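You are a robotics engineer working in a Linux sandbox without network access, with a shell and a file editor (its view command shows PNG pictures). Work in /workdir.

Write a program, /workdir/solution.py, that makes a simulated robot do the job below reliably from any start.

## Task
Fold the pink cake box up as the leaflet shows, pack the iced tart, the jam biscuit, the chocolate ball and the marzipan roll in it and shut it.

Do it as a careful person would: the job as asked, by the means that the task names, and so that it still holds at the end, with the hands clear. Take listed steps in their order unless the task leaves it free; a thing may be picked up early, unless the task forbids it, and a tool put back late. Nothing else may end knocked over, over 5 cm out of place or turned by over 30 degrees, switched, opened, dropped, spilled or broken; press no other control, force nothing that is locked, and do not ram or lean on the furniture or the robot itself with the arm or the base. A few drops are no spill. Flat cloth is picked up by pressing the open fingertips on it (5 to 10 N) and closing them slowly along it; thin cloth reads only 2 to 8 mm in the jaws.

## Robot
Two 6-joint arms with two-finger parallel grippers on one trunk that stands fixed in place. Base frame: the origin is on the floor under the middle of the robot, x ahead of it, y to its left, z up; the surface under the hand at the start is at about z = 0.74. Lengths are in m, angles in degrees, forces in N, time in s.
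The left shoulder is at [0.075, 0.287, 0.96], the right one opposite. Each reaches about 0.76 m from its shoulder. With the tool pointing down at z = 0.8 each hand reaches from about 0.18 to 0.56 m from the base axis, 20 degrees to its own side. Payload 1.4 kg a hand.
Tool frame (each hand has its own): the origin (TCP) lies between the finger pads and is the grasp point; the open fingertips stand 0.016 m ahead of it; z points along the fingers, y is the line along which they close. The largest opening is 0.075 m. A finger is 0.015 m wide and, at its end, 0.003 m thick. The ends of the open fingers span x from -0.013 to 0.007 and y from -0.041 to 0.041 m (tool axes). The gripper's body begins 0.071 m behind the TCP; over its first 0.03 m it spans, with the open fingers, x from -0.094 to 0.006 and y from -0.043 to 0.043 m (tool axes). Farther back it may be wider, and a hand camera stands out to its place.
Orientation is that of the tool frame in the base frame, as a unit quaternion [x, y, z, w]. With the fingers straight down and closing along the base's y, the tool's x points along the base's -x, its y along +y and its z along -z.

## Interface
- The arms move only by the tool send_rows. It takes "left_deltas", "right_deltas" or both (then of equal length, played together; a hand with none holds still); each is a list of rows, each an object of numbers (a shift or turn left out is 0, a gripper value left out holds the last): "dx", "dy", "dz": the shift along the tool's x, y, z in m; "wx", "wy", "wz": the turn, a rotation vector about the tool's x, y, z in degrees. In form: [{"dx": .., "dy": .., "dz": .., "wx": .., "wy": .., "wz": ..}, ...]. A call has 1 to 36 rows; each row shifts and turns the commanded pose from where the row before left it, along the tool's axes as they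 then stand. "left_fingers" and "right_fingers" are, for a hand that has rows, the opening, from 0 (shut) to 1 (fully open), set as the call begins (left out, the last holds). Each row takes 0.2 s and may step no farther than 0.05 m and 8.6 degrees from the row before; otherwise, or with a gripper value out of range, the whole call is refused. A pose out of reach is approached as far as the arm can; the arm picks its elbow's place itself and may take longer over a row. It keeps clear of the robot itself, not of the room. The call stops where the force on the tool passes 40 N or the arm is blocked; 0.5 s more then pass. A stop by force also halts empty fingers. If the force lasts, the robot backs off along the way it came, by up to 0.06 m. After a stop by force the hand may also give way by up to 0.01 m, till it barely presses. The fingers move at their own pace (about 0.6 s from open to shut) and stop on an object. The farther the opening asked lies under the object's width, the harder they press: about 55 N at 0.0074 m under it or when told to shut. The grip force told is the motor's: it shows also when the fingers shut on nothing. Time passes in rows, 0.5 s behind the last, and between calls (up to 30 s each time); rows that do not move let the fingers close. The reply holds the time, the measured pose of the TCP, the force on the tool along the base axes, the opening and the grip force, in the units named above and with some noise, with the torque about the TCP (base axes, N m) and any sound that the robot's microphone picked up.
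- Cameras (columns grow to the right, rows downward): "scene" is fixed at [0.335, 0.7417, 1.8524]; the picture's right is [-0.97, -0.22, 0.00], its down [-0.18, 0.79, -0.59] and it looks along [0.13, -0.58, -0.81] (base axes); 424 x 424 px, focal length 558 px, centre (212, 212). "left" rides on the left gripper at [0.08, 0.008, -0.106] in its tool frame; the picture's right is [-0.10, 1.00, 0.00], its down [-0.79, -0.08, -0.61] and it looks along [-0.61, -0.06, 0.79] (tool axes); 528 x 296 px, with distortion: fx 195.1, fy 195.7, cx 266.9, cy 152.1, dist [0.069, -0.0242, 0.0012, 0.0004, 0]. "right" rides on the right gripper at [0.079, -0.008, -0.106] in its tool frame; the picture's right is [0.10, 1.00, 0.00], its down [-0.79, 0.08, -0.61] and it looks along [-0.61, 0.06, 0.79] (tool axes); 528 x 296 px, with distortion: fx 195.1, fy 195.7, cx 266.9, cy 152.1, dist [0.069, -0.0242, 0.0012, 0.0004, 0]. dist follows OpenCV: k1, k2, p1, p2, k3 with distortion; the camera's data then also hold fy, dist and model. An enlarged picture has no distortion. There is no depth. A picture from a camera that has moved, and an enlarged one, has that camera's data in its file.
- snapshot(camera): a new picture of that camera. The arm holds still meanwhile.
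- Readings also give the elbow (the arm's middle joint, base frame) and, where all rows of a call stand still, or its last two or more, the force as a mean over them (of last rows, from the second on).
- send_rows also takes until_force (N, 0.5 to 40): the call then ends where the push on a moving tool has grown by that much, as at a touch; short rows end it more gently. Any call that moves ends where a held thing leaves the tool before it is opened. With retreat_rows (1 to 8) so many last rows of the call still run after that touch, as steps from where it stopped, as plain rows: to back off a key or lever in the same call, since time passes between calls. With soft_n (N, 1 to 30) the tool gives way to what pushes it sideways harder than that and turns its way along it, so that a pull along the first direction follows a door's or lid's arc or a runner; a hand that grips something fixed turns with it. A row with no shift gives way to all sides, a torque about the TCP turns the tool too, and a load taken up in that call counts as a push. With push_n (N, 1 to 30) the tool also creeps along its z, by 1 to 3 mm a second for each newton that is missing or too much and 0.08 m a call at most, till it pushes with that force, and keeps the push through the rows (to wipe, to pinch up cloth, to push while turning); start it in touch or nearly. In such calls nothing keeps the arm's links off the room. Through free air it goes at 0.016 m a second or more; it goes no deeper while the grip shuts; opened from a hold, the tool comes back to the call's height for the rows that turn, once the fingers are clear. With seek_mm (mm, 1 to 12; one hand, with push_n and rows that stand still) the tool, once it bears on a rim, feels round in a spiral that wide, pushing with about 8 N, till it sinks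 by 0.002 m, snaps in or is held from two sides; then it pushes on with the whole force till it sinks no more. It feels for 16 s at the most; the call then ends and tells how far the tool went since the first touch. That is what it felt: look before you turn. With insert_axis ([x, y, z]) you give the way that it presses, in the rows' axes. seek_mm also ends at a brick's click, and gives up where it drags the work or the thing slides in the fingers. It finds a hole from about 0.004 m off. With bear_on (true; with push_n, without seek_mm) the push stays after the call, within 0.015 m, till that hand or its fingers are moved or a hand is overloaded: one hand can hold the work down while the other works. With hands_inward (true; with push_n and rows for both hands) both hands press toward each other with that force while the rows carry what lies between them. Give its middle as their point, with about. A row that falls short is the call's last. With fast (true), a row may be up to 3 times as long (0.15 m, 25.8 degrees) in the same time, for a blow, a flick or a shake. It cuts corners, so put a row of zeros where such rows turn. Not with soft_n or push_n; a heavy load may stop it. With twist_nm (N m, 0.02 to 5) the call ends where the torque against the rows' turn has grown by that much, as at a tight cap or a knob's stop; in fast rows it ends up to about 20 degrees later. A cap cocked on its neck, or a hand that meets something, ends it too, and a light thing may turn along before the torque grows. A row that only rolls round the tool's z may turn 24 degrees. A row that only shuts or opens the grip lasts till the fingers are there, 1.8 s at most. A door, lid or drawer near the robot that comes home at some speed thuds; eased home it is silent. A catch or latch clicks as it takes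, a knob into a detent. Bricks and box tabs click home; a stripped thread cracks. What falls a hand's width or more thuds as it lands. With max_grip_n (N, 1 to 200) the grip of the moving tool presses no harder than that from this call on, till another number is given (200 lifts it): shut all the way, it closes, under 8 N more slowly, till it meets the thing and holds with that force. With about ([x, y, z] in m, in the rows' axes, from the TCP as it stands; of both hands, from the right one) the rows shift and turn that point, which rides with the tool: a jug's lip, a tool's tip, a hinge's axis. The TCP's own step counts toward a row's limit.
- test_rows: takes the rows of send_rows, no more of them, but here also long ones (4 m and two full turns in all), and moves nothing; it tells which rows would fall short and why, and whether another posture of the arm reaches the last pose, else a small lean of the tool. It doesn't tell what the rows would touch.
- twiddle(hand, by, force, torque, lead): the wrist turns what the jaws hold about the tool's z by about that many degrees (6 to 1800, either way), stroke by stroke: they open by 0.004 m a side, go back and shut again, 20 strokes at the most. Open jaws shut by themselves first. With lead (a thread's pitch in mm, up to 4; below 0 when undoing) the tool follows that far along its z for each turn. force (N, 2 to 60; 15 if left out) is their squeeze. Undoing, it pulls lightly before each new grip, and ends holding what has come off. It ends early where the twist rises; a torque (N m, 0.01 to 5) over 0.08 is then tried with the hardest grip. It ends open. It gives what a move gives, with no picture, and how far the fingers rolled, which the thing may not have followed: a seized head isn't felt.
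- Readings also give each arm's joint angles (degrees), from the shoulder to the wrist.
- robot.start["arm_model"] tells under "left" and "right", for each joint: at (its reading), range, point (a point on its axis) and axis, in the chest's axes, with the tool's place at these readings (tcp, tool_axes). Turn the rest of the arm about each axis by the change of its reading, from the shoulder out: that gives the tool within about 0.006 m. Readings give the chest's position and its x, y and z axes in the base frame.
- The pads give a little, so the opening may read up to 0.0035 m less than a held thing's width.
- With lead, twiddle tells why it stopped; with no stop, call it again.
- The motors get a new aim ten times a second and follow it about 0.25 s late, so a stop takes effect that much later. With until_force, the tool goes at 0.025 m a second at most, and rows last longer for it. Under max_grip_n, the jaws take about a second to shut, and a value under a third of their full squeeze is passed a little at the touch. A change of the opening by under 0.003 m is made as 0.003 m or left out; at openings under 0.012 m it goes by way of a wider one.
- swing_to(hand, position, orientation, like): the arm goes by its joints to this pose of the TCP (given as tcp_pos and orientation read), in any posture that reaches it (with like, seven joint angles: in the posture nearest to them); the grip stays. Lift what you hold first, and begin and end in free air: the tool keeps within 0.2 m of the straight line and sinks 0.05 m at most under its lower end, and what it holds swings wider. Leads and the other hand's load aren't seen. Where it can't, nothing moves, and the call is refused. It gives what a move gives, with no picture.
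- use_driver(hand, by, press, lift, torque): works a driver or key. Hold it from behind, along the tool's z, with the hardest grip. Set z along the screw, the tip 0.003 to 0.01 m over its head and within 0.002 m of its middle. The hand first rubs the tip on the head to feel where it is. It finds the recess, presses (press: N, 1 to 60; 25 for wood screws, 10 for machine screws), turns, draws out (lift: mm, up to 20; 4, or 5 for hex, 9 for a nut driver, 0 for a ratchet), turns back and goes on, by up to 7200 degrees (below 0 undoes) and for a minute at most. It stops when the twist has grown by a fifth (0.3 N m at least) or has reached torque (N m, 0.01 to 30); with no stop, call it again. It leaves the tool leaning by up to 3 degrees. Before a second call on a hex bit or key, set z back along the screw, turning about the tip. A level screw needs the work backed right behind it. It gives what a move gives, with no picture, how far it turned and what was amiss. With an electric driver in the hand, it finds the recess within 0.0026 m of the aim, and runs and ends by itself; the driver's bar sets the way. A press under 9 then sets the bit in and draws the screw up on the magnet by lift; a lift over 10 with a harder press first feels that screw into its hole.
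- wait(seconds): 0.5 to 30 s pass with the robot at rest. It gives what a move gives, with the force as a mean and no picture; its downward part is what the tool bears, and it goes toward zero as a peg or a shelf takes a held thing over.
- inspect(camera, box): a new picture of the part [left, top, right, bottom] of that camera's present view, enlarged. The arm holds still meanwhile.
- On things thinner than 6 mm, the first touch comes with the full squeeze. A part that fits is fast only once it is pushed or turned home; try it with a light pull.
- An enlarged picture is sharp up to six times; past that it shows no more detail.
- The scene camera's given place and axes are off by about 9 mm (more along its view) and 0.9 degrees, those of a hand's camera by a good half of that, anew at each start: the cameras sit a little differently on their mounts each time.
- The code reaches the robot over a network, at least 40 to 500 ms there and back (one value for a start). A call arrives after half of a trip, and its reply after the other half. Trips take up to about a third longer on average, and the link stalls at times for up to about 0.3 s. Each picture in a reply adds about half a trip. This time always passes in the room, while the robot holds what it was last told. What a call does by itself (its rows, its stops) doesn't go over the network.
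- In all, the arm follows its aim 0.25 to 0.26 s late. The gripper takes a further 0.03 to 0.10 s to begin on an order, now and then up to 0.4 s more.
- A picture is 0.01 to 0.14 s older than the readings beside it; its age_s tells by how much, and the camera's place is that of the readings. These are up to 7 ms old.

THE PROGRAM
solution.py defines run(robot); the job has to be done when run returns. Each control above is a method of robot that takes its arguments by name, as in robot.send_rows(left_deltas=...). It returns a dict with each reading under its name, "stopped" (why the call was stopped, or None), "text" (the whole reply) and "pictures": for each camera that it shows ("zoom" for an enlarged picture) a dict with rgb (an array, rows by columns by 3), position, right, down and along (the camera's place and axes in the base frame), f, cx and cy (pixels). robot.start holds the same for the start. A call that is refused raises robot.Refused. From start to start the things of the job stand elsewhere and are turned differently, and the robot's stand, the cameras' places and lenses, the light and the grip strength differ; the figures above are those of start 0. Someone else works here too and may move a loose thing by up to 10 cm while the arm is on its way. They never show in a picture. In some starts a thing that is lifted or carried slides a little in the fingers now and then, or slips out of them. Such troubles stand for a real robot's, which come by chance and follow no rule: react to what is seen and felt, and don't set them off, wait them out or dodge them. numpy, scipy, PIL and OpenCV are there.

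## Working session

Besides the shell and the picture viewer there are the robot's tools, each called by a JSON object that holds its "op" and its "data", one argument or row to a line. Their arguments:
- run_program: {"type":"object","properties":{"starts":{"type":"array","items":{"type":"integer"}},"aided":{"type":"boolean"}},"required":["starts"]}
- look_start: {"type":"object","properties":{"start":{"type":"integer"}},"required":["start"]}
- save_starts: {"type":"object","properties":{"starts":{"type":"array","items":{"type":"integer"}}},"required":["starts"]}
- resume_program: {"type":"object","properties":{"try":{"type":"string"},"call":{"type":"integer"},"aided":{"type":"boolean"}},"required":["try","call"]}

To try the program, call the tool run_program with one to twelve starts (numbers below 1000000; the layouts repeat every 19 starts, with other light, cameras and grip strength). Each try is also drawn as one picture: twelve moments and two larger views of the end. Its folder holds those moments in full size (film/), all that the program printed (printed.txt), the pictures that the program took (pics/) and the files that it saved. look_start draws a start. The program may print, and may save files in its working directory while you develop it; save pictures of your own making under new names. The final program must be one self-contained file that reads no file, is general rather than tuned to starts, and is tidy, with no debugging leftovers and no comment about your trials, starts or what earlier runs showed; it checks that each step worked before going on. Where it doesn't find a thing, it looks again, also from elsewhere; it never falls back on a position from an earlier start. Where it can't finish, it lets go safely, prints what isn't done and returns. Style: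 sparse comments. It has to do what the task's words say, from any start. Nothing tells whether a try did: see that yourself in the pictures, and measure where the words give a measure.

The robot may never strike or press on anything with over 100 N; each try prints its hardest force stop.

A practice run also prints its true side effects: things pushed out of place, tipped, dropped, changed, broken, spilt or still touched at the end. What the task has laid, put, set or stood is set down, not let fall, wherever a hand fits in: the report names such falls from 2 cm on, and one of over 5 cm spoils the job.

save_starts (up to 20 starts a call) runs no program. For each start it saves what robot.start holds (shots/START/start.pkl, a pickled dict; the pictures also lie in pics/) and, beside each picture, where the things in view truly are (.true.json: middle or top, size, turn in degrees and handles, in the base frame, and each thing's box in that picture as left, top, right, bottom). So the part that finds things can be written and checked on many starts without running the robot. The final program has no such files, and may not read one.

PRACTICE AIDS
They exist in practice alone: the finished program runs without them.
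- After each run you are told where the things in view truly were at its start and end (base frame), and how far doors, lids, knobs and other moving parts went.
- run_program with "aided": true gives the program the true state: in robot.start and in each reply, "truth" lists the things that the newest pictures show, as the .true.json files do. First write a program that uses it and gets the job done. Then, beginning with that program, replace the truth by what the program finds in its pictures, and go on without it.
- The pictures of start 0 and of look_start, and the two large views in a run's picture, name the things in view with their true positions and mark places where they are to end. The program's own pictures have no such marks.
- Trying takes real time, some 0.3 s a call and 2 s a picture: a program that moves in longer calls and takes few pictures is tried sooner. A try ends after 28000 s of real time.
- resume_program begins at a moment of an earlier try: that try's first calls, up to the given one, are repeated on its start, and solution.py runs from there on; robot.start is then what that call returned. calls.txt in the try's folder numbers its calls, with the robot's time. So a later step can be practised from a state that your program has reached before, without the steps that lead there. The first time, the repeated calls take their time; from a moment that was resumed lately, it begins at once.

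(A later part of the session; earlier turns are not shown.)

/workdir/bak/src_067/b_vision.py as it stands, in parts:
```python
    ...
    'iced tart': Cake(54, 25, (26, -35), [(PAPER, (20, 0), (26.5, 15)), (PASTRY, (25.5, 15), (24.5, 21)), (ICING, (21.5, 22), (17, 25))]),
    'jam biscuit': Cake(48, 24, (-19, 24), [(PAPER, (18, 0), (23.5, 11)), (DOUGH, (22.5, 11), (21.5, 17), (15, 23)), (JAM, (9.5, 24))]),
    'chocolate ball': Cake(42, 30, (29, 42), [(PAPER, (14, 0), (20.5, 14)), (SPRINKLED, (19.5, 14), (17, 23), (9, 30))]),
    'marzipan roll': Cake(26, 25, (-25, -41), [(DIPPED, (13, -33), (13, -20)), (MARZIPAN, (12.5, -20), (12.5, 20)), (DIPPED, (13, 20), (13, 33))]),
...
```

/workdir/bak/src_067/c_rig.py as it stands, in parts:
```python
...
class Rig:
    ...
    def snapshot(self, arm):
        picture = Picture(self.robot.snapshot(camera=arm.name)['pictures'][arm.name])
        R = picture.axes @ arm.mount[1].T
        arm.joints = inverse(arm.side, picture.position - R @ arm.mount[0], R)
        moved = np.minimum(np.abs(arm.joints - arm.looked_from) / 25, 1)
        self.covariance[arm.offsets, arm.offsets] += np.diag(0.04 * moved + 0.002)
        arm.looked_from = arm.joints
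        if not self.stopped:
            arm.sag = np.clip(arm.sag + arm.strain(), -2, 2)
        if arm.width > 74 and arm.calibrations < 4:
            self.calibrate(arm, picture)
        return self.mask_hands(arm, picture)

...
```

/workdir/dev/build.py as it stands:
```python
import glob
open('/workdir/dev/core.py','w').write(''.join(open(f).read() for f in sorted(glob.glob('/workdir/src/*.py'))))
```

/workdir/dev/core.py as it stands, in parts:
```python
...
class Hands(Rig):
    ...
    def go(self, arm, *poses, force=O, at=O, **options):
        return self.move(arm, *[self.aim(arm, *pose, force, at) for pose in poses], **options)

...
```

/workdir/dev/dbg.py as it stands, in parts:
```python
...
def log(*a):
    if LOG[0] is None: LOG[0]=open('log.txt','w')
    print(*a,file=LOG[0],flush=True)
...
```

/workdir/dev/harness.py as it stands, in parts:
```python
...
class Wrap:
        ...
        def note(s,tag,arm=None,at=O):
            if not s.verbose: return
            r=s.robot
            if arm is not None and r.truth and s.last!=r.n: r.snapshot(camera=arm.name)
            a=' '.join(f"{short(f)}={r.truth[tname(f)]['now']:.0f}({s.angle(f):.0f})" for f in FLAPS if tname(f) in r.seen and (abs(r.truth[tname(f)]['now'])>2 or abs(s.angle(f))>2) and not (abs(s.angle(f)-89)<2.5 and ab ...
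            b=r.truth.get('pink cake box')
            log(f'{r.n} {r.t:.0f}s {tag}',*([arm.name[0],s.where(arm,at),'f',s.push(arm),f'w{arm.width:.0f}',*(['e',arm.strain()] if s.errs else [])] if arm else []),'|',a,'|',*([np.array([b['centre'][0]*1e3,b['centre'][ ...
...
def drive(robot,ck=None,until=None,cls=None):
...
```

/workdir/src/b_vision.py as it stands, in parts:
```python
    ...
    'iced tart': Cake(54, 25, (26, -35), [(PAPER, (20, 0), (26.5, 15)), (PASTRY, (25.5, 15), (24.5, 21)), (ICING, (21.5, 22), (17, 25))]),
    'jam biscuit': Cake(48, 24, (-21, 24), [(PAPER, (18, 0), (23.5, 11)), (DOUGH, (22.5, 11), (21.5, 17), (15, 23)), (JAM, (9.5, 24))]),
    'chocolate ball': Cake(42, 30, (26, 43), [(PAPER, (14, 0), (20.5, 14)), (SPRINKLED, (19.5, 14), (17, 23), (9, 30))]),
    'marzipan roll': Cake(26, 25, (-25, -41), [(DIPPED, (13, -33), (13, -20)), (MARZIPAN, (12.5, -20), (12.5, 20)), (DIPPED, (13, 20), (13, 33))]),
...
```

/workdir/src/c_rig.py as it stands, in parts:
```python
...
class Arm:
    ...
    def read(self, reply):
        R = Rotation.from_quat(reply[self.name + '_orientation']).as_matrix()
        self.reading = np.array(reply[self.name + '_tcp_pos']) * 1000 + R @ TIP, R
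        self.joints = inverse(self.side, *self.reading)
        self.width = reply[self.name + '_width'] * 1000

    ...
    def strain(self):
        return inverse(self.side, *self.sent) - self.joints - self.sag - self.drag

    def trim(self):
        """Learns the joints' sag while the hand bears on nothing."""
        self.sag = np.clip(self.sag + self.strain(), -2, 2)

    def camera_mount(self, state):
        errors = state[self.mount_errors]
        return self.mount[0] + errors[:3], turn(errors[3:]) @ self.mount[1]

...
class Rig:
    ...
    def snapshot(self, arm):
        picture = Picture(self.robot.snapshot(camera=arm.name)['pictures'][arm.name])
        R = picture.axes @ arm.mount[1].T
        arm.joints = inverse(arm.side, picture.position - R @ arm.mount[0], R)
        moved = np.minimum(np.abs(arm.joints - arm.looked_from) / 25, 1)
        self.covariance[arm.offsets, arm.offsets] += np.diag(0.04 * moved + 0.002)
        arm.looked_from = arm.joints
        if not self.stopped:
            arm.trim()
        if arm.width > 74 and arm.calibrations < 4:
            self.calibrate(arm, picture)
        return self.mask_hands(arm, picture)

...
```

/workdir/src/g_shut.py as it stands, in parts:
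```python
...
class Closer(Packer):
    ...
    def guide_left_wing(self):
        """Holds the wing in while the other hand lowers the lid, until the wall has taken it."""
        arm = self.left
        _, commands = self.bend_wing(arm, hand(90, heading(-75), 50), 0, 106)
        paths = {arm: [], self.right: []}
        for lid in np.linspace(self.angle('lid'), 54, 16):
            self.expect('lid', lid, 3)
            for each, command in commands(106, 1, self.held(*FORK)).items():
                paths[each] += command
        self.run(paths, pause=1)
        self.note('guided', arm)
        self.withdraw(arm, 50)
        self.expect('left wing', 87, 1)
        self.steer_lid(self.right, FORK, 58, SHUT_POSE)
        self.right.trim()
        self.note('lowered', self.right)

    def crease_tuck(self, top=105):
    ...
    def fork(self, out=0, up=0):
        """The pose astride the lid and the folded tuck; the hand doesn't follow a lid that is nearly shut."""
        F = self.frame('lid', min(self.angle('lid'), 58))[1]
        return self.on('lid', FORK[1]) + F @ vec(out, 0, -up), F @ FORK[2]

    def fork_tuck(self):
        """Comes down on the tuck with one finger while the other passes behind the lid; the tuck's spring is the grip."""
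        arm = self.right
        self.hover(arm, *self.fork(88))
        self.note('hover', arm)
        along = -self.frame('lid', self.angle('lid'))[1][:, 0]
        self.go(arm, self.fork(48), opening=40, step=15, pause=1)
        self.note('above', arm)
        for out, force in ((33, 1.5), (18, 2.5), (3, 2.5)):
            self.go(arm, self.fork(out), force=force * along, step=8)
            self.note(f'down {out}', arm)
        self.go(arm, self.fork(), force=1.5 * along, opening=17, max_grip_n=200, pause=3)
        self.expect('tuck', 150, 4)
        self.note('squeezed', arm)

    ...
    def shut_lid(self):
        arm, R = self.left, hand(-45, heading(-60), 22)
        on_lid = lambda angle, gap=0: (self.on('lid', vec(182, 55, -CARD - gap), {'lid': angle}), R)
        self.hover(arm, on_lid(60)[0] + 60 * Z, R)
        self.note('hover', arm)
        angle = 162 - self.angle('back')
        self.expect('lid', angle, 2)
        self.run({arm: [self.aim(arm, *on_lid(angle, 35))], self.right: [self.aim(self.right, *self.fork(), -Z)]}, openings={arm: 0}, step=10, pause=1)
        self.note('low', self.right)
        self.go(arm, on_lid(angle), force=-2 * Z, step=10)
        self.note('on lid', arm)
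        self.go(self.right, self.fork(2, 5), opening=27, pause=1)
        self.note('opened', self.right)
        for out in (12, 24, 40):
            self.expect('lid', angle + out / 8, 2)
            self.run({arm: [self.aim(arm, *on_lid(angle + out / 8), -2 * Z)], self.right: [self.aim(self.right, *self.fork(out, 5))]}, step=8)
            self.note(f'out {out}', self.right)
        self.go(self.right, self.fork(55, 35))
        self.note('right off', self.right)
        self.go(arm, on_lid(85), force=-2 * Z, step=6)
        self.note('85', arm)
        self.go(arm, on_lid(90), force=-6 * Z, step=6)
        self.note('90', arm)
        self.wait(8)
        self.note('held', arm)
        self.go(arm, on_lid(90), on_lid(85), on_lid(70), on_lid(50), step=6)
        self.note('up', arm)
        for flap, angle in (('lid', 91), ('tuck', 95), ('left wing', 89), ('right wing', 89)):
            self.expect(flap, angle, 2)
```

```bash
cd /workdir; sed -n '1,/ck pack/p' runs/069_start0/log.txt | grep -e before -e offset -e grip -e down -e 'iced  ' -e touch| cut -d'|' -f1; sed -n '/guided/,$p' runs/069_start0/log.txt | cut -c1-200 | sed 's/rw=9.(9.)//'
```

```text
338 589s touch -6.5 
339 591s before [-2.8 -0.5 -5.1] 
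340 595s offset 4.3 0.5 -5.6 
341 595s grip [6.  0.  3.4] r [ -45.5 -326.3    9.6] f [ 0.1  0.2 -0.4] w44 
348 605s down r [ 26.8 -33.7   1.3] f [ 0.6 -0.  -0.9] w43 
358 622s touch -6.3 
359 624s before [-1.8  0.3 -6.4] 
360 628s offset 2.1 0.4 -5.5 
361 628s grip [3.9 0.  4.5] r [ -35.1 -416.2    9.5] f [ 0.2 -0.  -0.6] w41 
368 640s down r [-17.5  23.9   3.1] f [ 0.4  0.2 -1.3] w41 
378 657s touch -3.6 
379 659s before [-4.8 -2.8 -7.7] 
380 663s offset 4.9 3.8 -7.9 
381 663s grip [7.3 0.  5. ] r [-175.6 -351.5   11.9] f [ 0.3 -0.1 -2. ] w35 
388 675s down r [28.7 42.3  3.3] f [ 0.7  0.2 -1.2] w35 
398 692s touch -4.9 
399 694s before [-5.9 -0.8 -7.5] 
400 698s offset 4.7 3.4 -6.8 
401 698s grip [6.1 0.  5. ] r [-151.6 -441.1   10.8] f [ 0.  -0.2 -1.4] w22 
408 710s down r [-24.2 -40.1   3. ] f [ 0.6  0.3 -1.8] w22 
   iced  [ 24.1 -34.8  13. ] t0 jam b [-15.4  24.8  13. ] t0 choco [36.7 43.8 16. ] t0 marzi [-25.8 -40.6  13. ] t0
492 826s guided l [-17.4  77.4  69.1] f [ 0.3 -1.   0.3] w0 | lid=54(54) tuck=159(150) lw=108(0)  | [352 127  10]  [348 135  11]
495 831s lowered r [-24.    0.8  89.3] f [-5.1 -4.7  3. ] w14 | lid=57(58) tuck=159(150)  | [418 128  21]  [420 130  22]
  look#497 l ok=True shift 8 n190 sp0.000 bare0.02 su1 0.1s tuck=159(150)
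497 836s hover l [ -0.2  45.8 152.3] f [ 0. -0. -0.] w75 | lid=57(58) tuck=159(150)  | [418 128  21]  [418 138  22]
499 838s low r [-24.8  -1.5  78.9] f [-6.5 -4.3  2.4] w14 | lid=65(71) tuck=158(150)  | [424 132  19]  [418 138  22]
501 840s on lid l [-13.2  59.   76. ] f [ 0.4 -0.5 -2.6] w0 | lid=73(71) tuck=158(150)  | [425 131  19]  [418 138  22]
503 841s opened r [-32.7  -4.   66.6] f [-5.8 -4.4  5.3] w24 | lid=73(71) tuck=140(150)  | [425 131  19]  [418 138  22]
505 842s out 12 r [-42.4  -5.6  69.6] f [-3.2 -2.9  3.7] w24 | lid=74(73) tuck=126(150)  | [426 131  19]  [418 138  22]
507 844s out 24 r [-50.9  -4.3  78.6] f [-4.2 -2.9  3.7] w24 | lid=76(74) tuck=104(150)  | [426 132  20]  [418 138  22]
509 845s out 40 r [-61.  -3.  92.] f [-4.2 -2.9  2.9] w24 | lid=78(76) tuck=99(150)  | [426 132  20]  [418 138  22]
511 846s right off r [-59.1  -3.1 125.7] f [-3.1 -2.   1.8] w24 | lid=78(76) tuck=99(150)  | [426 132  20]  [418 138  22]
513 848s 85 l [-16.1  57.7  57.7] f [-0.1  0.1 -0.9] w0 | lid=85(76) tuck=96(150)  | [426 132  20]  [418 138  22]
515 849s 90 l [-18.5  59.9  49.1] f [-0.3  0.3 -3.5] w0 | lid=91(76) tuck=96(150)  | [426 132  20]  [418 138  22]
517 858s held l [-18.5  59.9  49.1] f [-0.3  0.3 -3.5] w0 | lid=91(76) tuck=96(150)  | [426 132  20]  [418 138  22]
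519 863s up l [ 1.8 55.4 99.8] f [ 0.2  0.1 -0.3] w0 | lid=91(76) tuck=96(150)  | [426 132  20]  [418 138  22]
522 867s end l [-64.8  60.1 169.5] f [-0. -0.  0.] w75 | back=92(92) tuck=96(95) | [426 132  20]  [419 139  21]
== ck close_lid call 524 t 875.1
```

```bash
cd /workdir && python3 - <<'E'
p='src/g_shut.py'; s=open(p).read()
s=s.replace("force=1.5 * along, opening=14","force=1.5 * along, opening=17")
s=s.replace("self.go(self.right, self.fork(2, 5), opening=24","self.go(self.right, self.fork(2, 5), opening=27")
s=s.replace("""        self.note('lowered', self.right)
""","""        self.right.trim()
        self.note('lowered', self.right)
""")
open(p,'w').write(s)
p='src/c_rig.py'; s=open(p).read()
s=s.replace("""    def camera_mount(self, state):""","""    def trim(self):
        \"\"\"Learns the joints' sag while the hand bears on nothing.\"\"\"
        self.sag = np.clip(self.sag + self.strain(), -2, 2)

    def camera_mount(self, state):""")
s=s.replace("            arm.sag = np.clip(arm.sag + arm.strain(), -2, 2)\n","            arm.trim()\n")
open(p,'w').write(s)
p='src/b_vision.py'; s=open(p).read()
s=s.replace("(-19, 24), [","(-21, 24), [").replace("(29, 42), [","(26, 43), [")
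open(p,'w').write(s)
E
python3 dev/build.py; cat > solution.py <<'E'
import sys; sys.path.insert(0,'/workdir/dev')
from harness import *
@guard
def run(robot):
    drive(robot)
E
cat > sm.sh <<'E'
#!/bin/bash
# short summary of the runs with a number
for d in /workdir/runs/$1_*; do echo "=== $(basename $d): $(grep '== ck' $d/log.txt | tail -1) $(grep -h FAILED $d/printed.txt)"; grep -e '  #' -e 'ok=False' -e 'Failure' -e 'Error' -e 'iced  ' -e RETRY $d/log.txt | grep -v -e 'click' -e 'raise ' | cut -c1-${2:-170} | head -${3:-8}; grep ' end l' $d/log.txt | cut -d'|' -f2-; done
E
chmod +x sm.sh
```

```text
(no output)
```

{"op": "run_program", "data": {
  "starts": [1,2,6,9,13],
  "aided": true
}}

```text
start 1: the program ran to its end; ended at 229 s after 154 calls; force stops 1, the hardest at 40 N; side effects: none; picture: runs/070_start1/film.png
truly, at the start (base frame, m): pink cake box middle [0.386, 0.184, 0.741], turned -56.0 degrees; iced tart middle [0.561, -0.219, 0.756], turned 177.0 degrees; pink cake box inside top [0.389, 0.186, 0.742], turned -56.0 degrees; jam biscuit middle [0.465, -0.213, 0.756], turned 177.0 degrees; chocolate ball middle [0.568, -0.099, 0.759], turned 177.0 degrees; marzipan roll middle [0.472, -0.093, 0.756], turned -177.0 degrees; pink cake box front wall middle [0.316, 0.138, 0.741], turned to 0.0 degrees (shut 90.0, open 0.0); pink cake box back wall middle [0.456, 0.231, 0.741], turned to -0.0 degrees (shut 90.0, open 0.0); pink cake box left outer wall middle [0.321, 0.282, 0.741], turned to -0.0 degrees (shut 90.0, open 0.0); pink cake box left front ear middle [0.254, 0.233, 0.741], turned to -0.0 degrees (shut 90.0, open 0.0); pink cake box right outer wall middle [0.451, 0.087, 0.741], turned to -0.0 degrees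 (shut 90.0, open 0.0); pink cake box right front ear middle [0.38, 0.043, 0.741], turned to -0.0 degrees (shut 90.0, open 0.0); pink cake box left wall top middle [0.306, 0.305, 0.741], turned to 0.0 degrees (shut 90.0, open 0.0); pink cake box right wall top middle [0.466, 0.063, 0.741], turned to 0.0 degrees (shut 90.0, open 0.0); pink cake box left back ear middle [0.392, 0.325, 0.741], turned to 0.0 degrees (shut 90.0, open 0.0); pink cake box right back ear middle [0.518, 0.135, 0.741], turned to 0.0 degrees (shut 90.0, open 0.0)
truly, at the end (base frame, m): pink cake box middle [0.378, 0.219, 0.741], turned -88.0 degrees; iced tart middle [0.561, -0.219, 0.756], turned 177.0 degrees; pink cake box inside top [0.382, 0.219, 0.742], turned -88.0 degrees; jam biscuit middle [0.465, -0.213, 0.756], turned 177.0 degrees; chocolate ball middle [0.568, -0.099, 0.759], turned 177.0 degrees; marzipan roll middle [0.472, -0.093, 0.756], turned -177.0 degrees; pink cake box front wall middle [0.318, 0.217, 0.767], turned to 86.1 degrees (shut 90.0, open 0.0); pink cake box right front ear middle [0.322, 0.103, 0.765], turned to -1.0 degrees (shut 90.0, open 0.0); pink cake box right lid wing middle [0.507, 0.122, 0.824], turned to 0.5 degrees (shut 90.0, open 0.0); pink cake box lid middle [0.502, 0.224, 0.823], turned to -35.6 degrees (shut 90.0, open 0.0); pink cake box back wall middle [0.446, 0.222, 0.766], turned to 70.3 degrees (shut 90.0, open 0.0); pink cake box right back ear middle [0.45, 0.108, 0.764], turned to -0.2 degrees (shut 90.0, open 0.0); pink cake box right outer wall middle [0.383, 0.102, 0.741], turned to 0.2 degrees (shut 90.0, open 0.0); pink cake box right wall top middle [0.384, 0.074, 0.741], turned to 0.2 degrees (shut 90.0, open 0.0); pink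 cake box right inner wall middle [0.385, 0.046, 0.741], turned to -0.0 degrees (shut 90.0, open 0.0); pink cake box tuck flap middle [0.568, 0.226, 0.868], turned to 0.4 degrees (shut 90.0, open 0.0)
truly, parts that move: pink cake box front wall turns from 90 (shut) to 0 (open) degrees: 0 at the start, 0 to 145.3 on the way, 86.1 at the end; pink cake box back wall turns from 90 (shut) to 0 (open) degrees: -0 at the start, -0.1 to 135.9 on the way, 70.3 at the end; pink cake box left outer wall turns from 90 (shut) to 0 (open) degrees: -0 at the start, -0 to 0.9 on the way, 0.8 at the end; pink cake box left front ear turns from 90 (shut) to 0 (open) degrees: -0 at the start, -9.4 to -0 on the way, -1.1 at the end; pink cake box right outer wall turns from 90 (shut) to 0 (open) degrees: -0 at the start, -0 to 1.8 on the way, 0.2 at the end; pink cake box right front ear turns from 90 (shut) to 0 (open) degrees: -0 at the start, -9.4 to -0 on the way, -1 at the end; pink cake box left wall top turns from 90 (shut) to 0 (open) degrees: 0 at the start, 0 to 0.1 on the way, 0 at the end; pink cake box right wall top turns from 90 (shut) to 0 (open) degrees: 0 at the start, -0.1 to 0.3 on the way, 0.2 at the end
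FAILED in fold_ears

start 2: the program ran to its end; ended at 561 s after 330 calls; force stops 0; side effects: cakebox left back ear is still touched; cakebox right side is still touched; cakebox right inner is still touched; picture: runs/070_start2/film.png
truly, at the start (base frame, m): pink cake box middle [0.37, 0.208, 0.741], turned -114.0 degrees; iced tart middle [0.441, -0.298, 0.756], turned 111.0 degrees; pink cake box inside top [0.374, 0.207, 0.742], turned -114.0 degrees; jam biscuit middle [0.407, -0.208, 0.756], turned 111.0 degrees; chocolate ball middle [0.553, -0.255, 0.759], turned 111.0 degrees; marzipan roll middle [0.519, -0.166, 0.756], turned 117.0 degrees; pink cake box right outer wall middle [0.323, 0.101, 0.741], turned to -0.0 degrees (shut 90.0, open 0.0); pink cake box right wall top middle [0.312, 0.075, 0.741], turned to 0.0 degrees (shut 90.0, open 0.0); pink cake box right front ear middle [0.249, 0.137, 0.741], turned to -0.0 degrees (shut 90.0, open 0.0); pink cake box right inner wall middle [0.301, 0.05, 0.741], turned to 0.0 degrees (shut 90.0, open 0.0); pink cake box right back ear middle [0.401, 0.071, 0.741], turned to 0.0 degrees (shut 90.0, open 0.0); pink cake box front wall middle [0.293, 0.242, 0.741], turned to 0.0 degrees (shut 90.0, open 0.0); pink cake box back wall middle [0.448, 0.175, 0.741], turned to -0.0 degrees (shut 90.0, open 0.0); pink cake box right lid wing middle [0.485, 0.047, 0.741], turned to 0.0 degrees (shut 90.0, open 0.0); pink cake box lid middle [0.524, 0.141, 0.741], turned to 0.0 degrees (shut 90.0, open 0.0); pink cake box left outer wall middle [0.417, 0.316, 0.741], turned to -0.0 degrees (shut 90.0, open 0.0)
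truly, at the end (base frame, m): pink cake box middle [0.366, 0.231, 0.741], turned -87.0 degrees; iced tart middle [0.441, -0.298, 0.756], turned 111.0 degrees; pink cake box inside top [0.37, 0.231, 0.742], turned -87.0 degrees; jam biscuit middle [0.407, -0.208, 0.756], turned 111.0 degrees; chocolate ball middle [0.553, -0.255, 0.759], turned 111.0 degrees; marzipan roll middle [0.519, -0.166, 0.756], turned 117.0 degrees; pink cake box right outer wall middle [0.37, 0.141, 0.768], turned to 90.4 degrees (shut 90.0, open 0.0); pink cake box right inner wall middle [0.37, 0.145, 0.771], turned to 121.8 degrees (shut 90.0, open 0.0); pink cake box left back ear middle [0.395, 0.32, 0.765], turned to 92.4 degrees (shut 90.0, open 0.0); pink cake box right front ear middle [0.334, 0.141, 0.769], turned to 89.8 degrees (shut 90.0, open 0.0); pink cake box right wall top middle [0.37, 0.143, 0.795], turned to 57.9 degrees (shut 90.0, open 0.0); pink cake box right back ear middle [0.402, 0.144, 0.766], turned to 89.8 degrees (shut 90.0, open 0.0); pink cake box left outer wall middle [0.361, 0.348, 0.741], turned to 0.5 degrees (shut 90.0, open 0.0); pink cake box left front ear middle [0.327, 0.319, 0.768], turned to 87.7 degrees (shut 90.0, open 0.0); pink cake box left wall top middle [0.36, 0.376, 0.741], turned to -0.1 degrees (shut 90.0, open 0.0); pink cake box left lid wing middle [0.442, 0.334, 0.849], turned to 34.7 degrees (shut 90.0, open 0.0)
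truly, parts that move: pink cake box right outer wall turns from 90 (shut) to 0 (open) degrees: -0 at the start, -0.1 to 90.5 on the way, 90.4 at the end; pink cake box right wall top turns from 90 (shut) to 0 (open) degrees: 0 at the start, 0 to 71.7 on the way, 57.9 at the end; pink cake box right front ear turns from 90 (shut) to 0 (open) degrees: -0 at the start, -8.2 to 143.4 on the way, 89.8 at the end; pink cake box right inner wall turns from 90 (shut) to 0 (open) degrees: 0 at the start, 0 to 125.3 on the way, 121.8 at the end; pink cake box right back ear turns from 90 (shut) to 0 (open) degrees: 0 at the start, 0 to 147.9 on the way, 89.8 at the end; pink cake box front wall turns from 90 (shut) to 0 (open) degrees: 0 at the start, 0 to 144.7 on the way, 79.8 at the end; pink cake box back wall turns from 90 (shut) to 0 (open) degrees: -0 at the start, -0.1 to 134.5 on the way, 91.8 at the end; pink cake box right lid wing turns from 90 (shut) to 0 (open) degrees: 0 at the start, 0 to 0.4 on the way, 0.3 at the end
FAILED in fold_right_side

start 6: the program ran to its end; ended at 501 s after 312 calls; force stops 0; side effects: cakebox left back ear is still touched; cakebox right side is still touched; cakebox right inner is still touched; picture: runs/070_start6/film.png
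truly, at the start (base frame, m): pink cake box middle [0.306, 0.212, 0.741], turned -71.0 degrees; iced tart middle [0.419, -0.12, 0.756], turned -98.0 degrees; pink cake box inside top [0.309, 0.214, 0.742], turned -71.0 degrees; jam biscuit middle [0.405, -0.215, 0.756], turned -98.0 degrees; chocolate ball middle [0.3, -0.103, 0.759], turned -98.0 degrees; marzipan roll middle [0.286, -0.198, 0.756], turned -92.0 degrees; cake sheet middle [0.352, -0.159, 0.744], turned -98.0 degrees; pink cake box right outer wall middle [0.344, 0.102, 0.741], turned to -0.0 degrees (shut 90.0, open 0.0); pink cake box right wall top middle [0.353, 0.075, 0.741], turned to 0.0 degrees (shut 90.0, open 0.0); pink cake box right front ear middle [0.265, 0.077, 0.741], turned to -0.0 degrees (shut 90.0, open 0.0); pink cake box right inner wall middle [0.362, 0.049, 0.741], turned to 0.0 degrees (shut 90.0, open 0.0); pink cake box front wall middle [0.226, 0.185, 0.741], turned to 0.0 degrees (shut 90.0, open 0.0); pink cake box right back ear middle [0.421, 0.132, 0.741], turned to 0.0 degrees (shut 90.0, open 0.0); pink cake box back wall middle [0.386, 0.24, 0.741], turned to -0.0 degrees (shut 90.0, open 0.0); pink cake box right lid wing middle [0.5, 0.172, 0.741], turned to 0.0 degrees (shut 90.0, open 0.0); pink cake box left outer wall middle [0.267, 0.323, 0.741], turned to -0.0 degrees (shut 90.0, open 0.0)
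truly, at the end (base frame, m): pink cake box middle [0.381, 0.224, 0.741], turned -90.0 degrees; iced tart middle [0.419, -0.12, 0.756], turned -98.0 degrees; pink cake box inside top [0.385, 0.224, 0.742], turned -90.0 degrees; jam biscuit middle [0.405, -0.215, 0.756], turned -98.0 degrees; chocolate ball middle [0.3, -0.103, 0.759], turned -98.0 degrees; marzipan roll middle [0.286, -0.198, 0.756], turned -92.0 degrees; pink cake box right outer wall middle [0.382, 0.134, 0.768], turned to 90.1 degrees (shut 90.0, open 0.0); pink cake box right inner wall middle [0.382, 0.138, 0.771], turned to 117.2 degrees (shut 90.0, open 0.0); pink cake box left back ear middle [0.413, 0.312, 0.765], turned to 92.3 degrees (shut 90.0, open 0.0); pink cake box right front ear middle [0.346, 0.136, 0.769], turned to 89.7 degrees (shut 90.0, open 0.0); pink cake box right wall top middle [0.382, 0.136, 0.795], turned to 62.8 degrees (shut 90.0, open 0.0); pink cake box right back ear middle [0.414, 0.136, 0.766], turned to 89.6 degrees (shut 90.0, open 0.0); pink cake box left outer wall middle [0.38, 0.341, 0.741], turned to 0.5 degrees (shut 90.0, open 0.0); pink cake box left front ear middle [0.345, 0.314, 0.768], turned to 87.4 degrees (shut 90.0, open 0.0); pink cake box left wall top middle [0.38, 0.37, 0.741], turned to -0.1 degrees (shut 90.0, open 0.0); pink cake box left lid wing middle [0.463, 0.324, 0.848], turned to 35.1 degrees (shut 90.0, open 0.0)
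truly, parts that move: pink cake box right outer wall turns from 90 (shut) to 0 (open) degrees: -0 at the start, -0 to 90.4 on the way, 90.1 at the end; pink cake box right wall top turns from 90 (shut) to 0 (open) degrees: 0 at the start, -0.1 to 75.2 on the way, 62.8 at the end; pink cake box right front ear turns from 90 (shut) to 0 (open) degrees: -0 at the start, -8.2 to 144.2 on the way, 89.7 at the end; pink cake box right inner wall turns from 90 (shut) to 0 (open) degrees: 0 at the start, 0 to 122 on the way, 117.2 at the end; pink cake box front wall turns from 90 (shut) to 0 (open) degrees: 0 at the start, 0 to 144.7 on the way, 81.8 at the end; pink cake box right back ear turns from 90 (shut) to 0 (open) degrees: 0 at the start, -1.1 to 149.1 on the way, 89.6 at the end; pink cake box back wall turns from 90 (shut) to 0 (open) degrees: -0 at the start, -0.1 to 137.6 on the way, 91.6 at the end; pink cake box right lid wing turns from 90 (shut) to 0 (open) degrees: 0 at the start, 0 to 0.1 on the way, 0.1 at the end
FAILED in fold_right_side

start 9: the program ran to its end; ended at 567 s after 289 calls; force stops 0; side effects: cakebox left back ear is still touched; cakebox right side is still touched; cakebox right inner is still touched; picture: runs/070_start9/film.png
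truly, at the start (base frame, m): pink cake box middle [0.344, 0.248, 0.741], turned -80.0 degrees; iced tart middle [0.216, -0.127, 0.756], turned 2.0 degrees; pink cake box inside top [0.348, 0.248, 0.742], turned -80.0 degrees; jam biscuit middle [0.312, -0.123, 0.756], turned 2.0 degrees; chocolate ball middle [0.221, -0.247, 0.759], turned 2.0 degrees; marzipan roll middle [0.317, -0.243, 0.756], turned 8.0 degrees; cake sheet middle [0.266, -0.185, 0.744], turned 2.0 degrees; pink cake box right front ear middle [0.281, 0.121, 0.741], turned to -0.0 degrees (shut 90.0, open 0.0); pink cake box right outer wall middle [0.363, 0.132, 0.741], turned to -0.0 degrees (shut 90.0, open 0.0); pink cake box right wall top middle [0.368, 0.104, 0.741], turned to 0.0 degrees (shut 90.0, open 0.0); pink cake box right inner wall middle [0.373, 0.077, 0.741], turned to 0.0 degrees (shut 90.0, open 0.0); pink cake box front wall middle [0.261, 0.234, 0.741], turned to 0.0 degrees (shut 90.0, open 0.0); pink cake box right back ear middle [0.445, 0.149, 0.741], turned to 0.0 degrees (shut 90.0, open 0.0); pink cake box back wall middle [0.427, 0.262, 0.741], turned to -0.0 degrees (shut 90.0, open 0.0); pink cake box left front ear middle [0.243, 0.346, 0.741], turned to -0.0 degrees (shut 90.0, open 0.0); pink cake box left outer wall middle [0.324, 0.363, 0.741], turned to -0.0 degrees (shut 90.0, open 0.0)
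truly, at the end (base frame, m): pink cake box middle [0.376, 0.228, 0.741], turned -89.0 degrees; iced tart middle [0.216, -0.127, 0.756], turned 2.0 degrees; pink cake box inside top [0.38, 0.228, 0.742], turned -89.0 degrees; jam biscuit middle [0.312, -0.123, 0.756], turned 2.0 degrees; marzipan roll middle [0.317, -0.243, 0.756], turned 8.0 degrees; pink cake box right outer wall middle [0.378, 0.137, 0.767], turned to 90.3 degrees (shut 90.0, open 0.0); pink cake box right inner wall middle [0.378, 0.141, 0.77], turned to 121.1 degrees (shut 90.0, open 0.0); pink cake box left back ear middle [0.405, 0.316, 0.765], turned to 91.7 degrees (shut 90.0, open 0.0); pink cake box right front ear middle [0.342, 0.138, 0.768], turned to 89.8 degrees (shut 90.0, open 0.0); pink cake box right wall top middle [0.378, 0.139, 0.795], turned to 58.7 degrees (shut 90.0, open 0.0); pink cake box right back ear middle [0.41, 0.14, 0.765], turned to 89.7 degrees (shut 90.0, open 0.0); pink cake box left outer wall middle [0.373, 0.345, 0.741], turned to 0.4 degrees (shut 90.0, open 0.0); pink cake box left front ear middle [0.337, 0.316, 0.768], turned to 87.8 degrees (shut 90.0, open 0.0); pink cake box left wall top middle [0.372, 0.373, 0.741], turned to 0.2 degrees (shut 90.0, open 0.0); pink cake box left inner wall middle [0.371, 0.401, 0.742], turned to 0.2 degrees (shut 90.0, open 0.0); pink cake box left lid wing middle [0.457, 0.328, 0.848], turned to 35.4 degrees (shut 90.0, open 0.0)
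truly, parts that move: pink cake box right front ear turns from 90 (shut) to 0 (open) degrees: -0 at the start, -8 to 140 on the way, 89.8 at the end; pink cake box right outer wall turns from 90 (shut) to 0 (open) degrees: -0 at the start, -0.1 to 90.5 on the way, 90.3 at the end; pink cake box right wall top turns from 90 (shut) to 0 (open) degrees: 0 at the start, -0.1 to 71.3 on the way, 58.7 at the end; pink cake box right inner wall turns from 90 (shut) to 0 (open) degrees: 0 at the start, -0.1 to 124.4 on the way, 121.1 at the end; pink cake box front wall turns from 90 (shut) to 0 (open) degrees: 0 at the start, 0 to 144.6 on the way, 80 at the end; pink cake box right back ear turns from 90 (shut) to 0 (open) degrees: 0 at the start, -1.4 to 148.8 on the way, 89.7 at the end; pink cake box back wall turns from 90 (shut) to 0 (open) degrees: -0 at the start, -0.2 to 137.8 on the way, 91.7 at the end; pink cake box left front ear turns from 90 (shut) to 0 (open) degrees: -0 at the start, -8 to 148.9 on the way, 87.8 at the end
FAILED in fold_right_side

start 13: the program ran to its end; ended at 324 s after 187 calls; force stops 1, the hardest at 40 N; side effects: none; picture: runs/070_start13/film.png
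truly, at the start (base frame, m): pink cake box middle [0.364, 0.221, 0.741], turned -141.0 degrees; iced tart middle [0.468, -0.179, 0.756], turned -45.0 degrees; pink cake box inside top [0.366, 0.217, 0.742], turned -141.0 degrees; jam biscuit middle [0.536, -0.247, 0.756], turned -45.0 degrees; chocolate ball middle [0.384, -0.265, 0.759], turned -45.0 degrees; marzipan roll middle [0.452, -0.332, 0.756], turned -39.0 degrees; pink cake box right back ear middle [0.328, 0.084, 0.741], turned to 0.0 degrees (shut 90.0, open 0.0); pink cake box right outer wall middle [0.273, 0.146, 0.741], turned to -0.0 degrees (shut 90.0, open 0.0); pink cake box right wall top middle [0.251, 0.128, 0.741], turned to 0.0 degrees (shut 90.0, open 0.0); pink cake box right inner wall middle [0.23, 0.111, 0.741], turned to 0.0 degrees (shut 90.0, open 0.0); pink cake box back wall middle [0.417, 0.155, 0.741], turned to -0.0 degrees (shut 90.0, open 0.0); pink cake box right lid wing middle [0.393, 0.024, 0.741], turned to 0.0 degrees (shut 90.0, open 0.0); pink cake box right front ear middle [0.223, 0.212, 0.741], turned to -0.0 degrees (shut 90.0, open 0.0); pink cake box lid middle [0.47, 0.091, 0.741], turned to 0.0 degrees (shut 90.0, open 0.0); pink cake box front wall middle [0.31, 0.286, 0.741], turned to 0.0 degrees (shut 90.0, open 0.0); pink cake box left back ear middle [0.505, 0.229, 0.741], turned to 0.0 degrees (shut 90.0, open 0.0)
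truly, at the end (base frame, m): pink cake box middle [0.385, 0.224, 0.741], turned -89.0 degrees; iced tart middle [0.468, -0.179, 0.756], turned -45.0 degrees; pink cake box inside top [0.389, 0.224, 0.742], turned -89.0 degrees; jam biscuit middle [0.536, -0.247, 0.756], turned -45.0 degrees; chocolate ball middle [0.384, -0.265, 0.759], turned -45.0 degrees; marzipan roll middle [0.452, -0.332, 0.756], turned -39.0 degrees; pink cake box front wall middle [0.325, 0.223, 0.767], turned to 87.4 degrees (shut 90.0, open 0.0); pink cake box right front ear middle [0.327, 0.109, 0.765], turned to -1.1 degrees (shut 90.0, open 0.0); pink cake box right lid wing middle [0.511, 0.125, 0.825], turned to 0.8 degrees (shut 90.0, open 0.0); pink cake box lid middle [0.507, 0.227, 0.824], turned to -34.0 degrees (shut 90.0, open 0.0); pink cake box back wall middle [0.452, 0.226, 0.766], turned to 70.2 degrees (shut 90.0, open 0.0); pink cake box right back ear middle [0.455, 0.112, 0.764], turned to -1.3 degrees (shut 90.0, open 0.0); pink cake box right outer wall middle [0.388, 0.107, 0.741], turned to 0.7 degrees (shut 90.0, open 0.0); pink cake box right wall top middle [0.388, 0.079, 0.742], turned to 0.0 degrees (shut 90.0, open 0.0); pink cake box right inner wall middle [0.389, 0.051, 0.742], turned to 0.0 degrees (shut 90.0, open 0.0); pink cake box tuck flap middle [0.572, 0.228, 0.871], turned to 0.3 degrees (shut 90.0, open 0.0)
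truly, parts that move: pink cake box right back ear turns from 90 (shut) to 0 (open) degrees: 0 at the start, -1.7 to 0.9 on the way, -1.3 at the end; pink cake box right outer wall turns from 90 (shut) to 0 (open) degrees: -0 at the start, -0 to 0.9 on the way, 0.7 at the end; pink cake box right wall top turns from 90 (shut) to 0 (open) degrees: 0 at the start, 0 to 0 on the way, 0 at the end; pink cake box right inner wall turns from 90 (shut) to 0 (open) degrees: 0 at the start, 0 to 0 on the way, 0 at the end; pink cake box back wall turns from 90 (shut) to 0 (open) degrees: -0 at the start, -0.2 to 138 on the way, 70.2 at the end; pink cake box right lid wing turns from 90 (shut) to 0 (open) degrees: 0 at the start, 0 to 0.8 on the way, 0.8 at the end; pink cake box right front ear turns from 90 (shut) to 0 (open) degrees: -0 at the start, -13.3 to -0 on the way, -1.1 at the end; pink cake box lid turns from 90 (shut) to 0 (open) degrees: 0 at the start, -67.7 to 0.2 on the way, -34 at the end
FAILED in fold_ears
```

```bash
cd /workdir; ./sm.sh 070
```

```text
=== 070_start1: == ck fold_back call 137 t 201.1 FAILED in fold_ears
  # 132 ['stopped in row 1 (right hand): the force on the tool passed its limit at 40 N (the readings are from after the stop); the commanded pose is now the measured one
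core.Failure: the right hand does not get to the box
=== 070_start13: == ck fold_back call 170 t 292.3 FAILED in fold_ears
  # 96 ['left hand out of reach, approached as far as the arm can: row 1 (row 1: joint 6 at its end (1 is at the shoulder); short by 0.0 m and 3.0 degrees)']
  # 165 ['stopped in row 1 (right hand): the force on the tool passed its limit at 40 N (the readings are from after the stop); the commanded pose is now the measured one
core.Failure: the right hand does not get to the box
=== 070_start2: == ck fold_ears call 243 t 417.1 FAILED in fold_right_side
=== 070_start6: == ck fold_ears call 225 t 363.8 FAILED in fold_right_side
=== 070_start9: == ck fold_ears call 202 t 400.8 FAILED in fold_right_side
```

```bash
cd /workdir; sed -n '/ck fold_front/,$p' runs/070_start1/log.txt | tail -22 | cut -c1-230; echo; sed -n '/ear down/,$p' runs/070_start6/log.txt | sed 's/front=[0-9()]* //; s/lid=[-0-9()]* //; s/l[a-z]*=[-0-9()]* //g; s/back=[0-9()]* //; s/r[fb]e=[0-9()]* //g' | cut -c1-150
```

```text
112 151s rest l [177.8  64.4 116.4] f [ 0. -0.  0.] w75 | lw=23(30) | [405 165  73]  [394 176  74]
  look#114 r ok=True shift 12 n306 sp0.000 bare0.01 su4 0.0s lw=23(30)
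123 166s under l [160.4 112.    3.2] f [0.7 1.  1.1] w44 | front=86(89) lw=25(23) | [405 165  73]  [396 173  74]
125 168s gripped 16 1.10 l [155.1  93.1  26. ] f [2.1 2.4 1.7] w1 | front=86(89) back=7(0) lid=-7(0) lw=62(63) | [404 166  74]  [396 173  74]
128 176s over l [13.  97.7 83.6] f [-3.4 -0.4 -4.9] w1 | front=86(89) back=136(0) lid=-71(0) lw=63(63) | [399 161  78]  [396 173  74]
130 189s held l [12.7 97.7 83.4] f [-3.3 -0.5 -4.9] w1 | front=86(89) back=136(0) lid=-71(0) lw=63(63) | [399 161  78]  [396 173  74]
  # 132 ['stopped in row 1 (right hand): the force on the tool passed its limit at 40 N (the readings are from after the stop); the commanded pose is now the measured one']
  look#135 l ok=True shift 16 n122 sp0.010 bare0.00 su5 0.0s
135 194s back done l [ 69.4 102.8 144.6] f [0. 0. 0.] w75 | front=86(89) back=72(73) lid=-35(-35) lw=35(34) | [401 160  79]  [395 168  79]
== ck fold_back call 137 t 201.1
  look#149 r ok=True shift 12 n178 sp0.014 bare0.02 su22 0.0s
  look#153 r ok=True shift 0 n182 sp0.015 bare0.02 su1 0.5s
le "/workdir/dev/core.py", line 1071, in fold_ears
    self.pin(right, vec(10, -50, 0), hand(-30, heading(30), 30))
    ~~~~~~~~^^^^^^^^^^^^^^^^^^^^^^^^^^^^^^^^^^^^^^^^^^^^^^^^^^^^
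  File "/workdir/dev/core.py", line 858, in pin
    self.hover(arm, spot - 95 * R[:, 2], R, at=at)
    ~~~~~~~~~~^^^^^^^^^^^^^^^^^^^^^^^^^^^^^^^^^^^^
  File "/workdir/dev/core.py", line 853, in hover
    raise Failure(f'the {arm.name} hand does not get to the box')
core.Failure: the right hand does not get to the box


254 421s ear down l [24.2 90.2 25.2] f [  4.3  -0.6 -13.5] w1 | ro=46(46) rt=28(29) ri=5(9) | [379 222   2]  [371 228   2]
258 428s behind r [  -5.  -181.9   62.1] f [ 0.4  1.2 -1.4] w48 | ro=46(43) rt=28(32) ri=5(9) | [380 222   2]  [371 226   2]
260 431s 115 r [ -6.6 -95.9  72.6] f [-0.2  0.3  0.4] w48 | ro=79(43) rt=37(32) ri=8(9) | [380 222   2]  [371 226   2]
262 433s 180 r [ -5.2 -71.8  53.6] f [ 0.4  0.2 -2.2] w48 | ro=89(43) rt=63(32) ri=15(9) | [380 222   2]  [371 226   2]
264 435s fork 200 r [ -4.7 -75.   43. ] f [ 0.3 -0.2 -3.7] w44 | ro=85(43) rt=75(32) ri=28(9) | [380 222   2]  [371 226   2]
266 437s fork 220 r [ -5.8 -77.3  34.7] f [ 0.5 -0.1 -4. ] w37 | ro=86(43) rt=62(32) ri=64(9) | [380 222   2]  [371 226   2]
268 438s fork 240 r [ -5.5 -79.2  26. ] f [ 0.6 -0.6 -3.5] w25 | ro=88(43) rt=57(32) ri=92(9) | [380 222   2]  [371 226   2]
271 442s squeezed r [ -8.8 -85.2  14.9] f [-0.6 -0.1 -1.1] w6 | ro=90(43) rt=62(32) ri=118(9) | [380 222   1]  [371 226   2]
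274 447s slid r [-11.3 -85.1  -0.4] f [-0.9 -0.6 -9.7] w6 | ro=90(43) rt=65(32) ri=115(9) | [380 222   1]  [371 226   2]
278 452s squeezed r [-10.8 -85.   23.7] f [-0.5  0.  -0.7] w6 | ro=90(43) rt=60(32) ri=120(9) | [380 222   1]  [371 226   2]
281 458s slid r [-12.8 -85.6  -0.5] f [-0.9 -0.9 -9.3] w6 | ro=90(43) rt=65(32) ri=115(9) | [380 223   1]  [371 226   2]
285 462s squeezed r [-12.1 -84.4   9.2] f [-0.6 -0.5 -0.4] w6 | ro=90(43) rt=60(32) ri=120(9) | [380 223   1]  [371 226   2]
288 468s slid r [-13.8 -85.4  -0.4] f [-0.5 -0.7 -9.8] w6 | ro=90(43) rt=62(32) ri=118(9) | [380 223   1]  [371 226   2]
292 472s squeezed r [-10.3 -84.3  25.2] f [-0.1  0.  -1.1] w6 | ro=90(43) rt=58(32) ri=122(9) | [380 223   1]  [371 226   2]
295 478s slid r [-13.4 -84.8   0.9] f [ -0.5  -0.5 -10.2] w6 | ro=90(43) rt=64(32) ri=116(9) | [380 224   0]  [371 226   2]
299 482s squeezed r [-11.2 -83.1   8.3] f [ 0.2  0.6 -2. ] w6 | ro=90(43) rt=60(32) ri=120(9) | [380 224   0]  [371 226   2]
302 487s slid r [-12.5 -85.   -0.6] f [ -0.5  -0.4 -10. ] w6 | ro=90(43) rt=61(32) ri=118(9) | [381 224   0]  [371 226   2]
306 492s squeezed r [-10.3 -83.5  25.8] f [ 0.2  0.3 -2.4] w6 | ro=90(43) rt=58(32) ri=122(9) | [381 224   0]  [371 226   2]
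309 498s slid r [-12.6 -84.1  -0.1] f [-0.5 -0.6 -9.9] w6 | ro=90(43) rt=64(32) ri=116(9) | [381 224   0]  [371 226   2]
Traceback (most recent call last):
  File "/workdir/dev/harness.py", line 91, in drive
    try: getattr(g,step)()
         ~~~~~~~~~~~~~~~^^
  File "/workdir/dev/core.py", line 1090, in fold_right_side
    raise Failure('the right tabs do not click')
core.Failure: the right tabs do not click
```

```bash
cd /workdir && sed -n '/ear down/,/ck fold_left/p' runs/064_start0/log.txt | grep -A14 -e ' 180 ' | sed 's/front=[0-9()]* //; s/lid=[-0-9()]* //; s/lw=[-0-9()]* //g; s/back=[0-9()]* //; s/[lr][fb]e=[0-9()]* //g' | cut -c1-150 | head -40
```

```text
249 443s 180 r [  1.  -73.7  51.7] f [ 0.5  0.5 -2.4] w48 | ro=86(41) rt=71(33) ri=13(7) | [377 224   3]  [369 232   5]
251 446s fork 200 r [ -0.7 -75.5  40. ] f [-0.2 -0.4 -2.9] w44 | ro=86(41) rt=70(33) ri=36(7) | [377 224   3]  [369 232   5]
253 447s fork 220 r [ -0.7 -79.7  28.5] f [-0.1 -0.4 -2.6] w37 | ro=88(41) rt=68(33) ri=64(7) | [377 224   3]  [369 232   5]
255 449s fork 240 r [ -0.6 -81.9  23.2] f [-0.2 -0.6 -2.6] w24 | ro=88(41) rt=67(33) ri=82(7) | [378 223   4]  [369 232   5]
258 453s squeezed r [ -6.9 -85.4  18.9] f [ 0.3  0.8 -3.1] w6 | ro=90(41) rt=71(33) ri=109(7) | [375 226   2]  [369 232   5]
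261 458s slid r [ -8.7 -86.1   7.5] f [ -0.5  -0.  -12.2] w6 | ro=90(41) rt=81(33) ri=100(7) | [375 226   2]  [369 232   5]
265 463s squeezed r [ -8.6 -86.3  23.1] f [-0.7 -0.3 -0.8] w6 | ro=90(41) rt=78(33) ri=102(7) | [376 226   3]  [369 232   5]
  # 267 ['heard: click, click']
268 469s slid r [-10.2 -87.3   1.6] f [ -0.8  -0.4 -10.5] w6 | ro=90(41) rt=89(33) ri=91(7) | [376 226   3]  [369 232   5]
== ck fold_right_side call 270 t 472.8
278 490s lifted l [ -7.8 142.1  50.3] f [ 0.8 -0.9  0.6] w75 | lo=5(0) lt=65(0) li=15(0) | [375 221   3]  [365 234   4]
281 495s rest l [ -3.  212.4  67.5] f [-0.  0. -0.] w75 | lt=34(34) li=4(6) | [375 221   3]  [366 234   4]
283 497s before l [ -0.3 180.4  10.7] f [-0.6  0.5  0.5] w56 | lt=34(34) li=4(6) | [375 221   3]  [366 234   4]
285 501s under l [ -0.5 146.5  37.3] f [-0.3  0.   1.1] w56 | lo=15(0) lt=46(34) li=6(6) | [375 221   3]  [366 234   4]
287 504s up l [ 0.7 79.5 71.7] f [-0.5 -1.1 -0.7] w56 | lo=71(0) lt=56(34) li=9(6) | [375 221   3]  [366 234   4]
--
296 521s 180 l [-3.4 77.3 43.5] f [ 0.2 -0.1 -0.7] w48 | lo=77(38) lt=90(33) li=13(10) | [375 221   4]  [366 234   4]
298 523s fork 200 l [-3.5 78.3 39.4] f [ 1.2 -0.4 -6.8] w44 | lo=77(38) lt=61(33) li=55(10) | [375 221   4]  [366 234   4]
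300 525s fork 220 l [-3.9 77.1 30. ] f [ 1.1  1.  -6.4] w37 | lo=84(38) lt=44(33) li=87(10) | [375 221   4]  [366 234   4]
302 527s fork 240 l [-8.3 85.4 15. ] f [-0.2  0.7  0.9] w24 | lo=89(38) lt=79(33) li=87(10) | [375 221   4]  [366 234   4]
305 530s squeezed l [-9.5 85.8 15.1] f [ 0.1 -0.1 -0.2] w6 | lo=90(38) lt=73(33) li=107(10) | [375 221   4]  [366 234   4]
  # 307 ['heard: click, click']
308 534s slid l [-12.3  86.1   1.3] f [-0.3  0.1 -8.7] w6 | lo=90(38) lt=89(33) li=92(10) | [375 221   4]  [366 234   4]
  look#315 l ok=True shift 5 n122 sp0.023 bare0.01 su10 0.5s
== ck fold_left_side call 320 t 552.9
```

```bash
cd /workdir && grep -h 'stopped in' runs/070_start1/log.txt runs/06[34]*/log.txt | head -3; for s in 2 6 9; do grep -e 'ear down' -e ' 180 ' -e 'fork 2' -e squeezed -e slid runs/070_start$s/log.txt | head -7 | grep -o -e '^[0-9]* [0-9]*s [a-z0-9]* [0-9]*' -e 'front=[0-9]*' -e ' back=[0-9]*' -e 'r[oti]=[0-9]*' | tr '\n' ' ' | sed 's/ \([0-9]* [0-9]*s \)/\n\1/g'; echo; echo; done;  grep -e 'ear down' -e 'squeezed r' -e 'slid r' -e 'fork 240 r' runs/064_start0/log.txt | cut -d'|' -f2 | head -6; grep -n 'rest l' runs/070_start6/log.txt | cut -d'|' -f2 | tail -4
```

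```text
  # 132 ['stopped in row 1 (right hand): the force on the tool passed its limit at 40 N (the readings are from after the stop); the commanded pose is now the measured one']
  # 51 ['stopped in row 3 (left hand): the force on the tool passed its limit at 40 N (the readings are from after the stop); the commanded pose is now the measured one']
  # 76 ['stopped in row 1 (left hand): the force on the tool passed its limit at 40 N (the readings are from after the stop); the commanded pose is now the measured one']
124 200s tilted 
272 476s ear  front=80 rt=28 ri=5
280 489s 180  ro=90 rt=72 ri=18
282 491s fork 200 ro=90 rt=68 ri=43
284 493s fork 220 ro=90 rt=67 ri=62
286 494s fork 240 ro=90 rt=66 ri=86
289 498s squeezed  ro=90 rt=68 ri=112 

104 144s touch 
108 153s tilted 
117 162s touch 
121 170s tilted 
254 421s ear  front=82 ro=46 rt=28 ri=5
262 433s 180  ro=89 rt=63 ri=15
264 435s fork 200 ro=85 rt=75 ri=28 

231 468s ear  front=80 ro=41 rt=34 ri=5
239 482s 180  ro=88 rt=71 ri=16
241 484s fork 200 ro=88 rt=70 ri=38
243 487s fork 220 ro=88 rt=67 ri=62
245 489s fork 240 ro=89 rt=66 ri=82
248 494s squeezed  ro=90 rt=66 ri=114
251 500s slid  ro=90 rt=67 ri=113 

 lbe=88(83) lw=36(38) ro=41(41) rt=35(34) ri=5(9) 
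 lbe=87(83) ro=88(41) rt=67(33) ri=82(7) rfe=89(86) rbe=89(86) 
 lbe=89(83) ro=90(41) rt=71(33) ri=109(7) rfe=90(86) rbe=90(86) 
 lbe=89(83) ro=90(41) rt=81(33) ri=100(7) rfe=90(86) rbe=90(86) 
 lbe=88(83) ro=90(41) rt=78(33) ri=102(7) rfe=90(86) rbe=90(86) 
 lbe=88(83) ro=90(41) rt=89(33) ri=91(7) rfe=90(86) rbe=90(86) 
 lw=19(15) 
 lw=27(33) 
 front=77(81) back=70(65) lw=35(37) rbe=-1(-2) 
 front=77(78) back=61(59) lbe=87(86) lw=35(36) rbe=-1(-3) 
```

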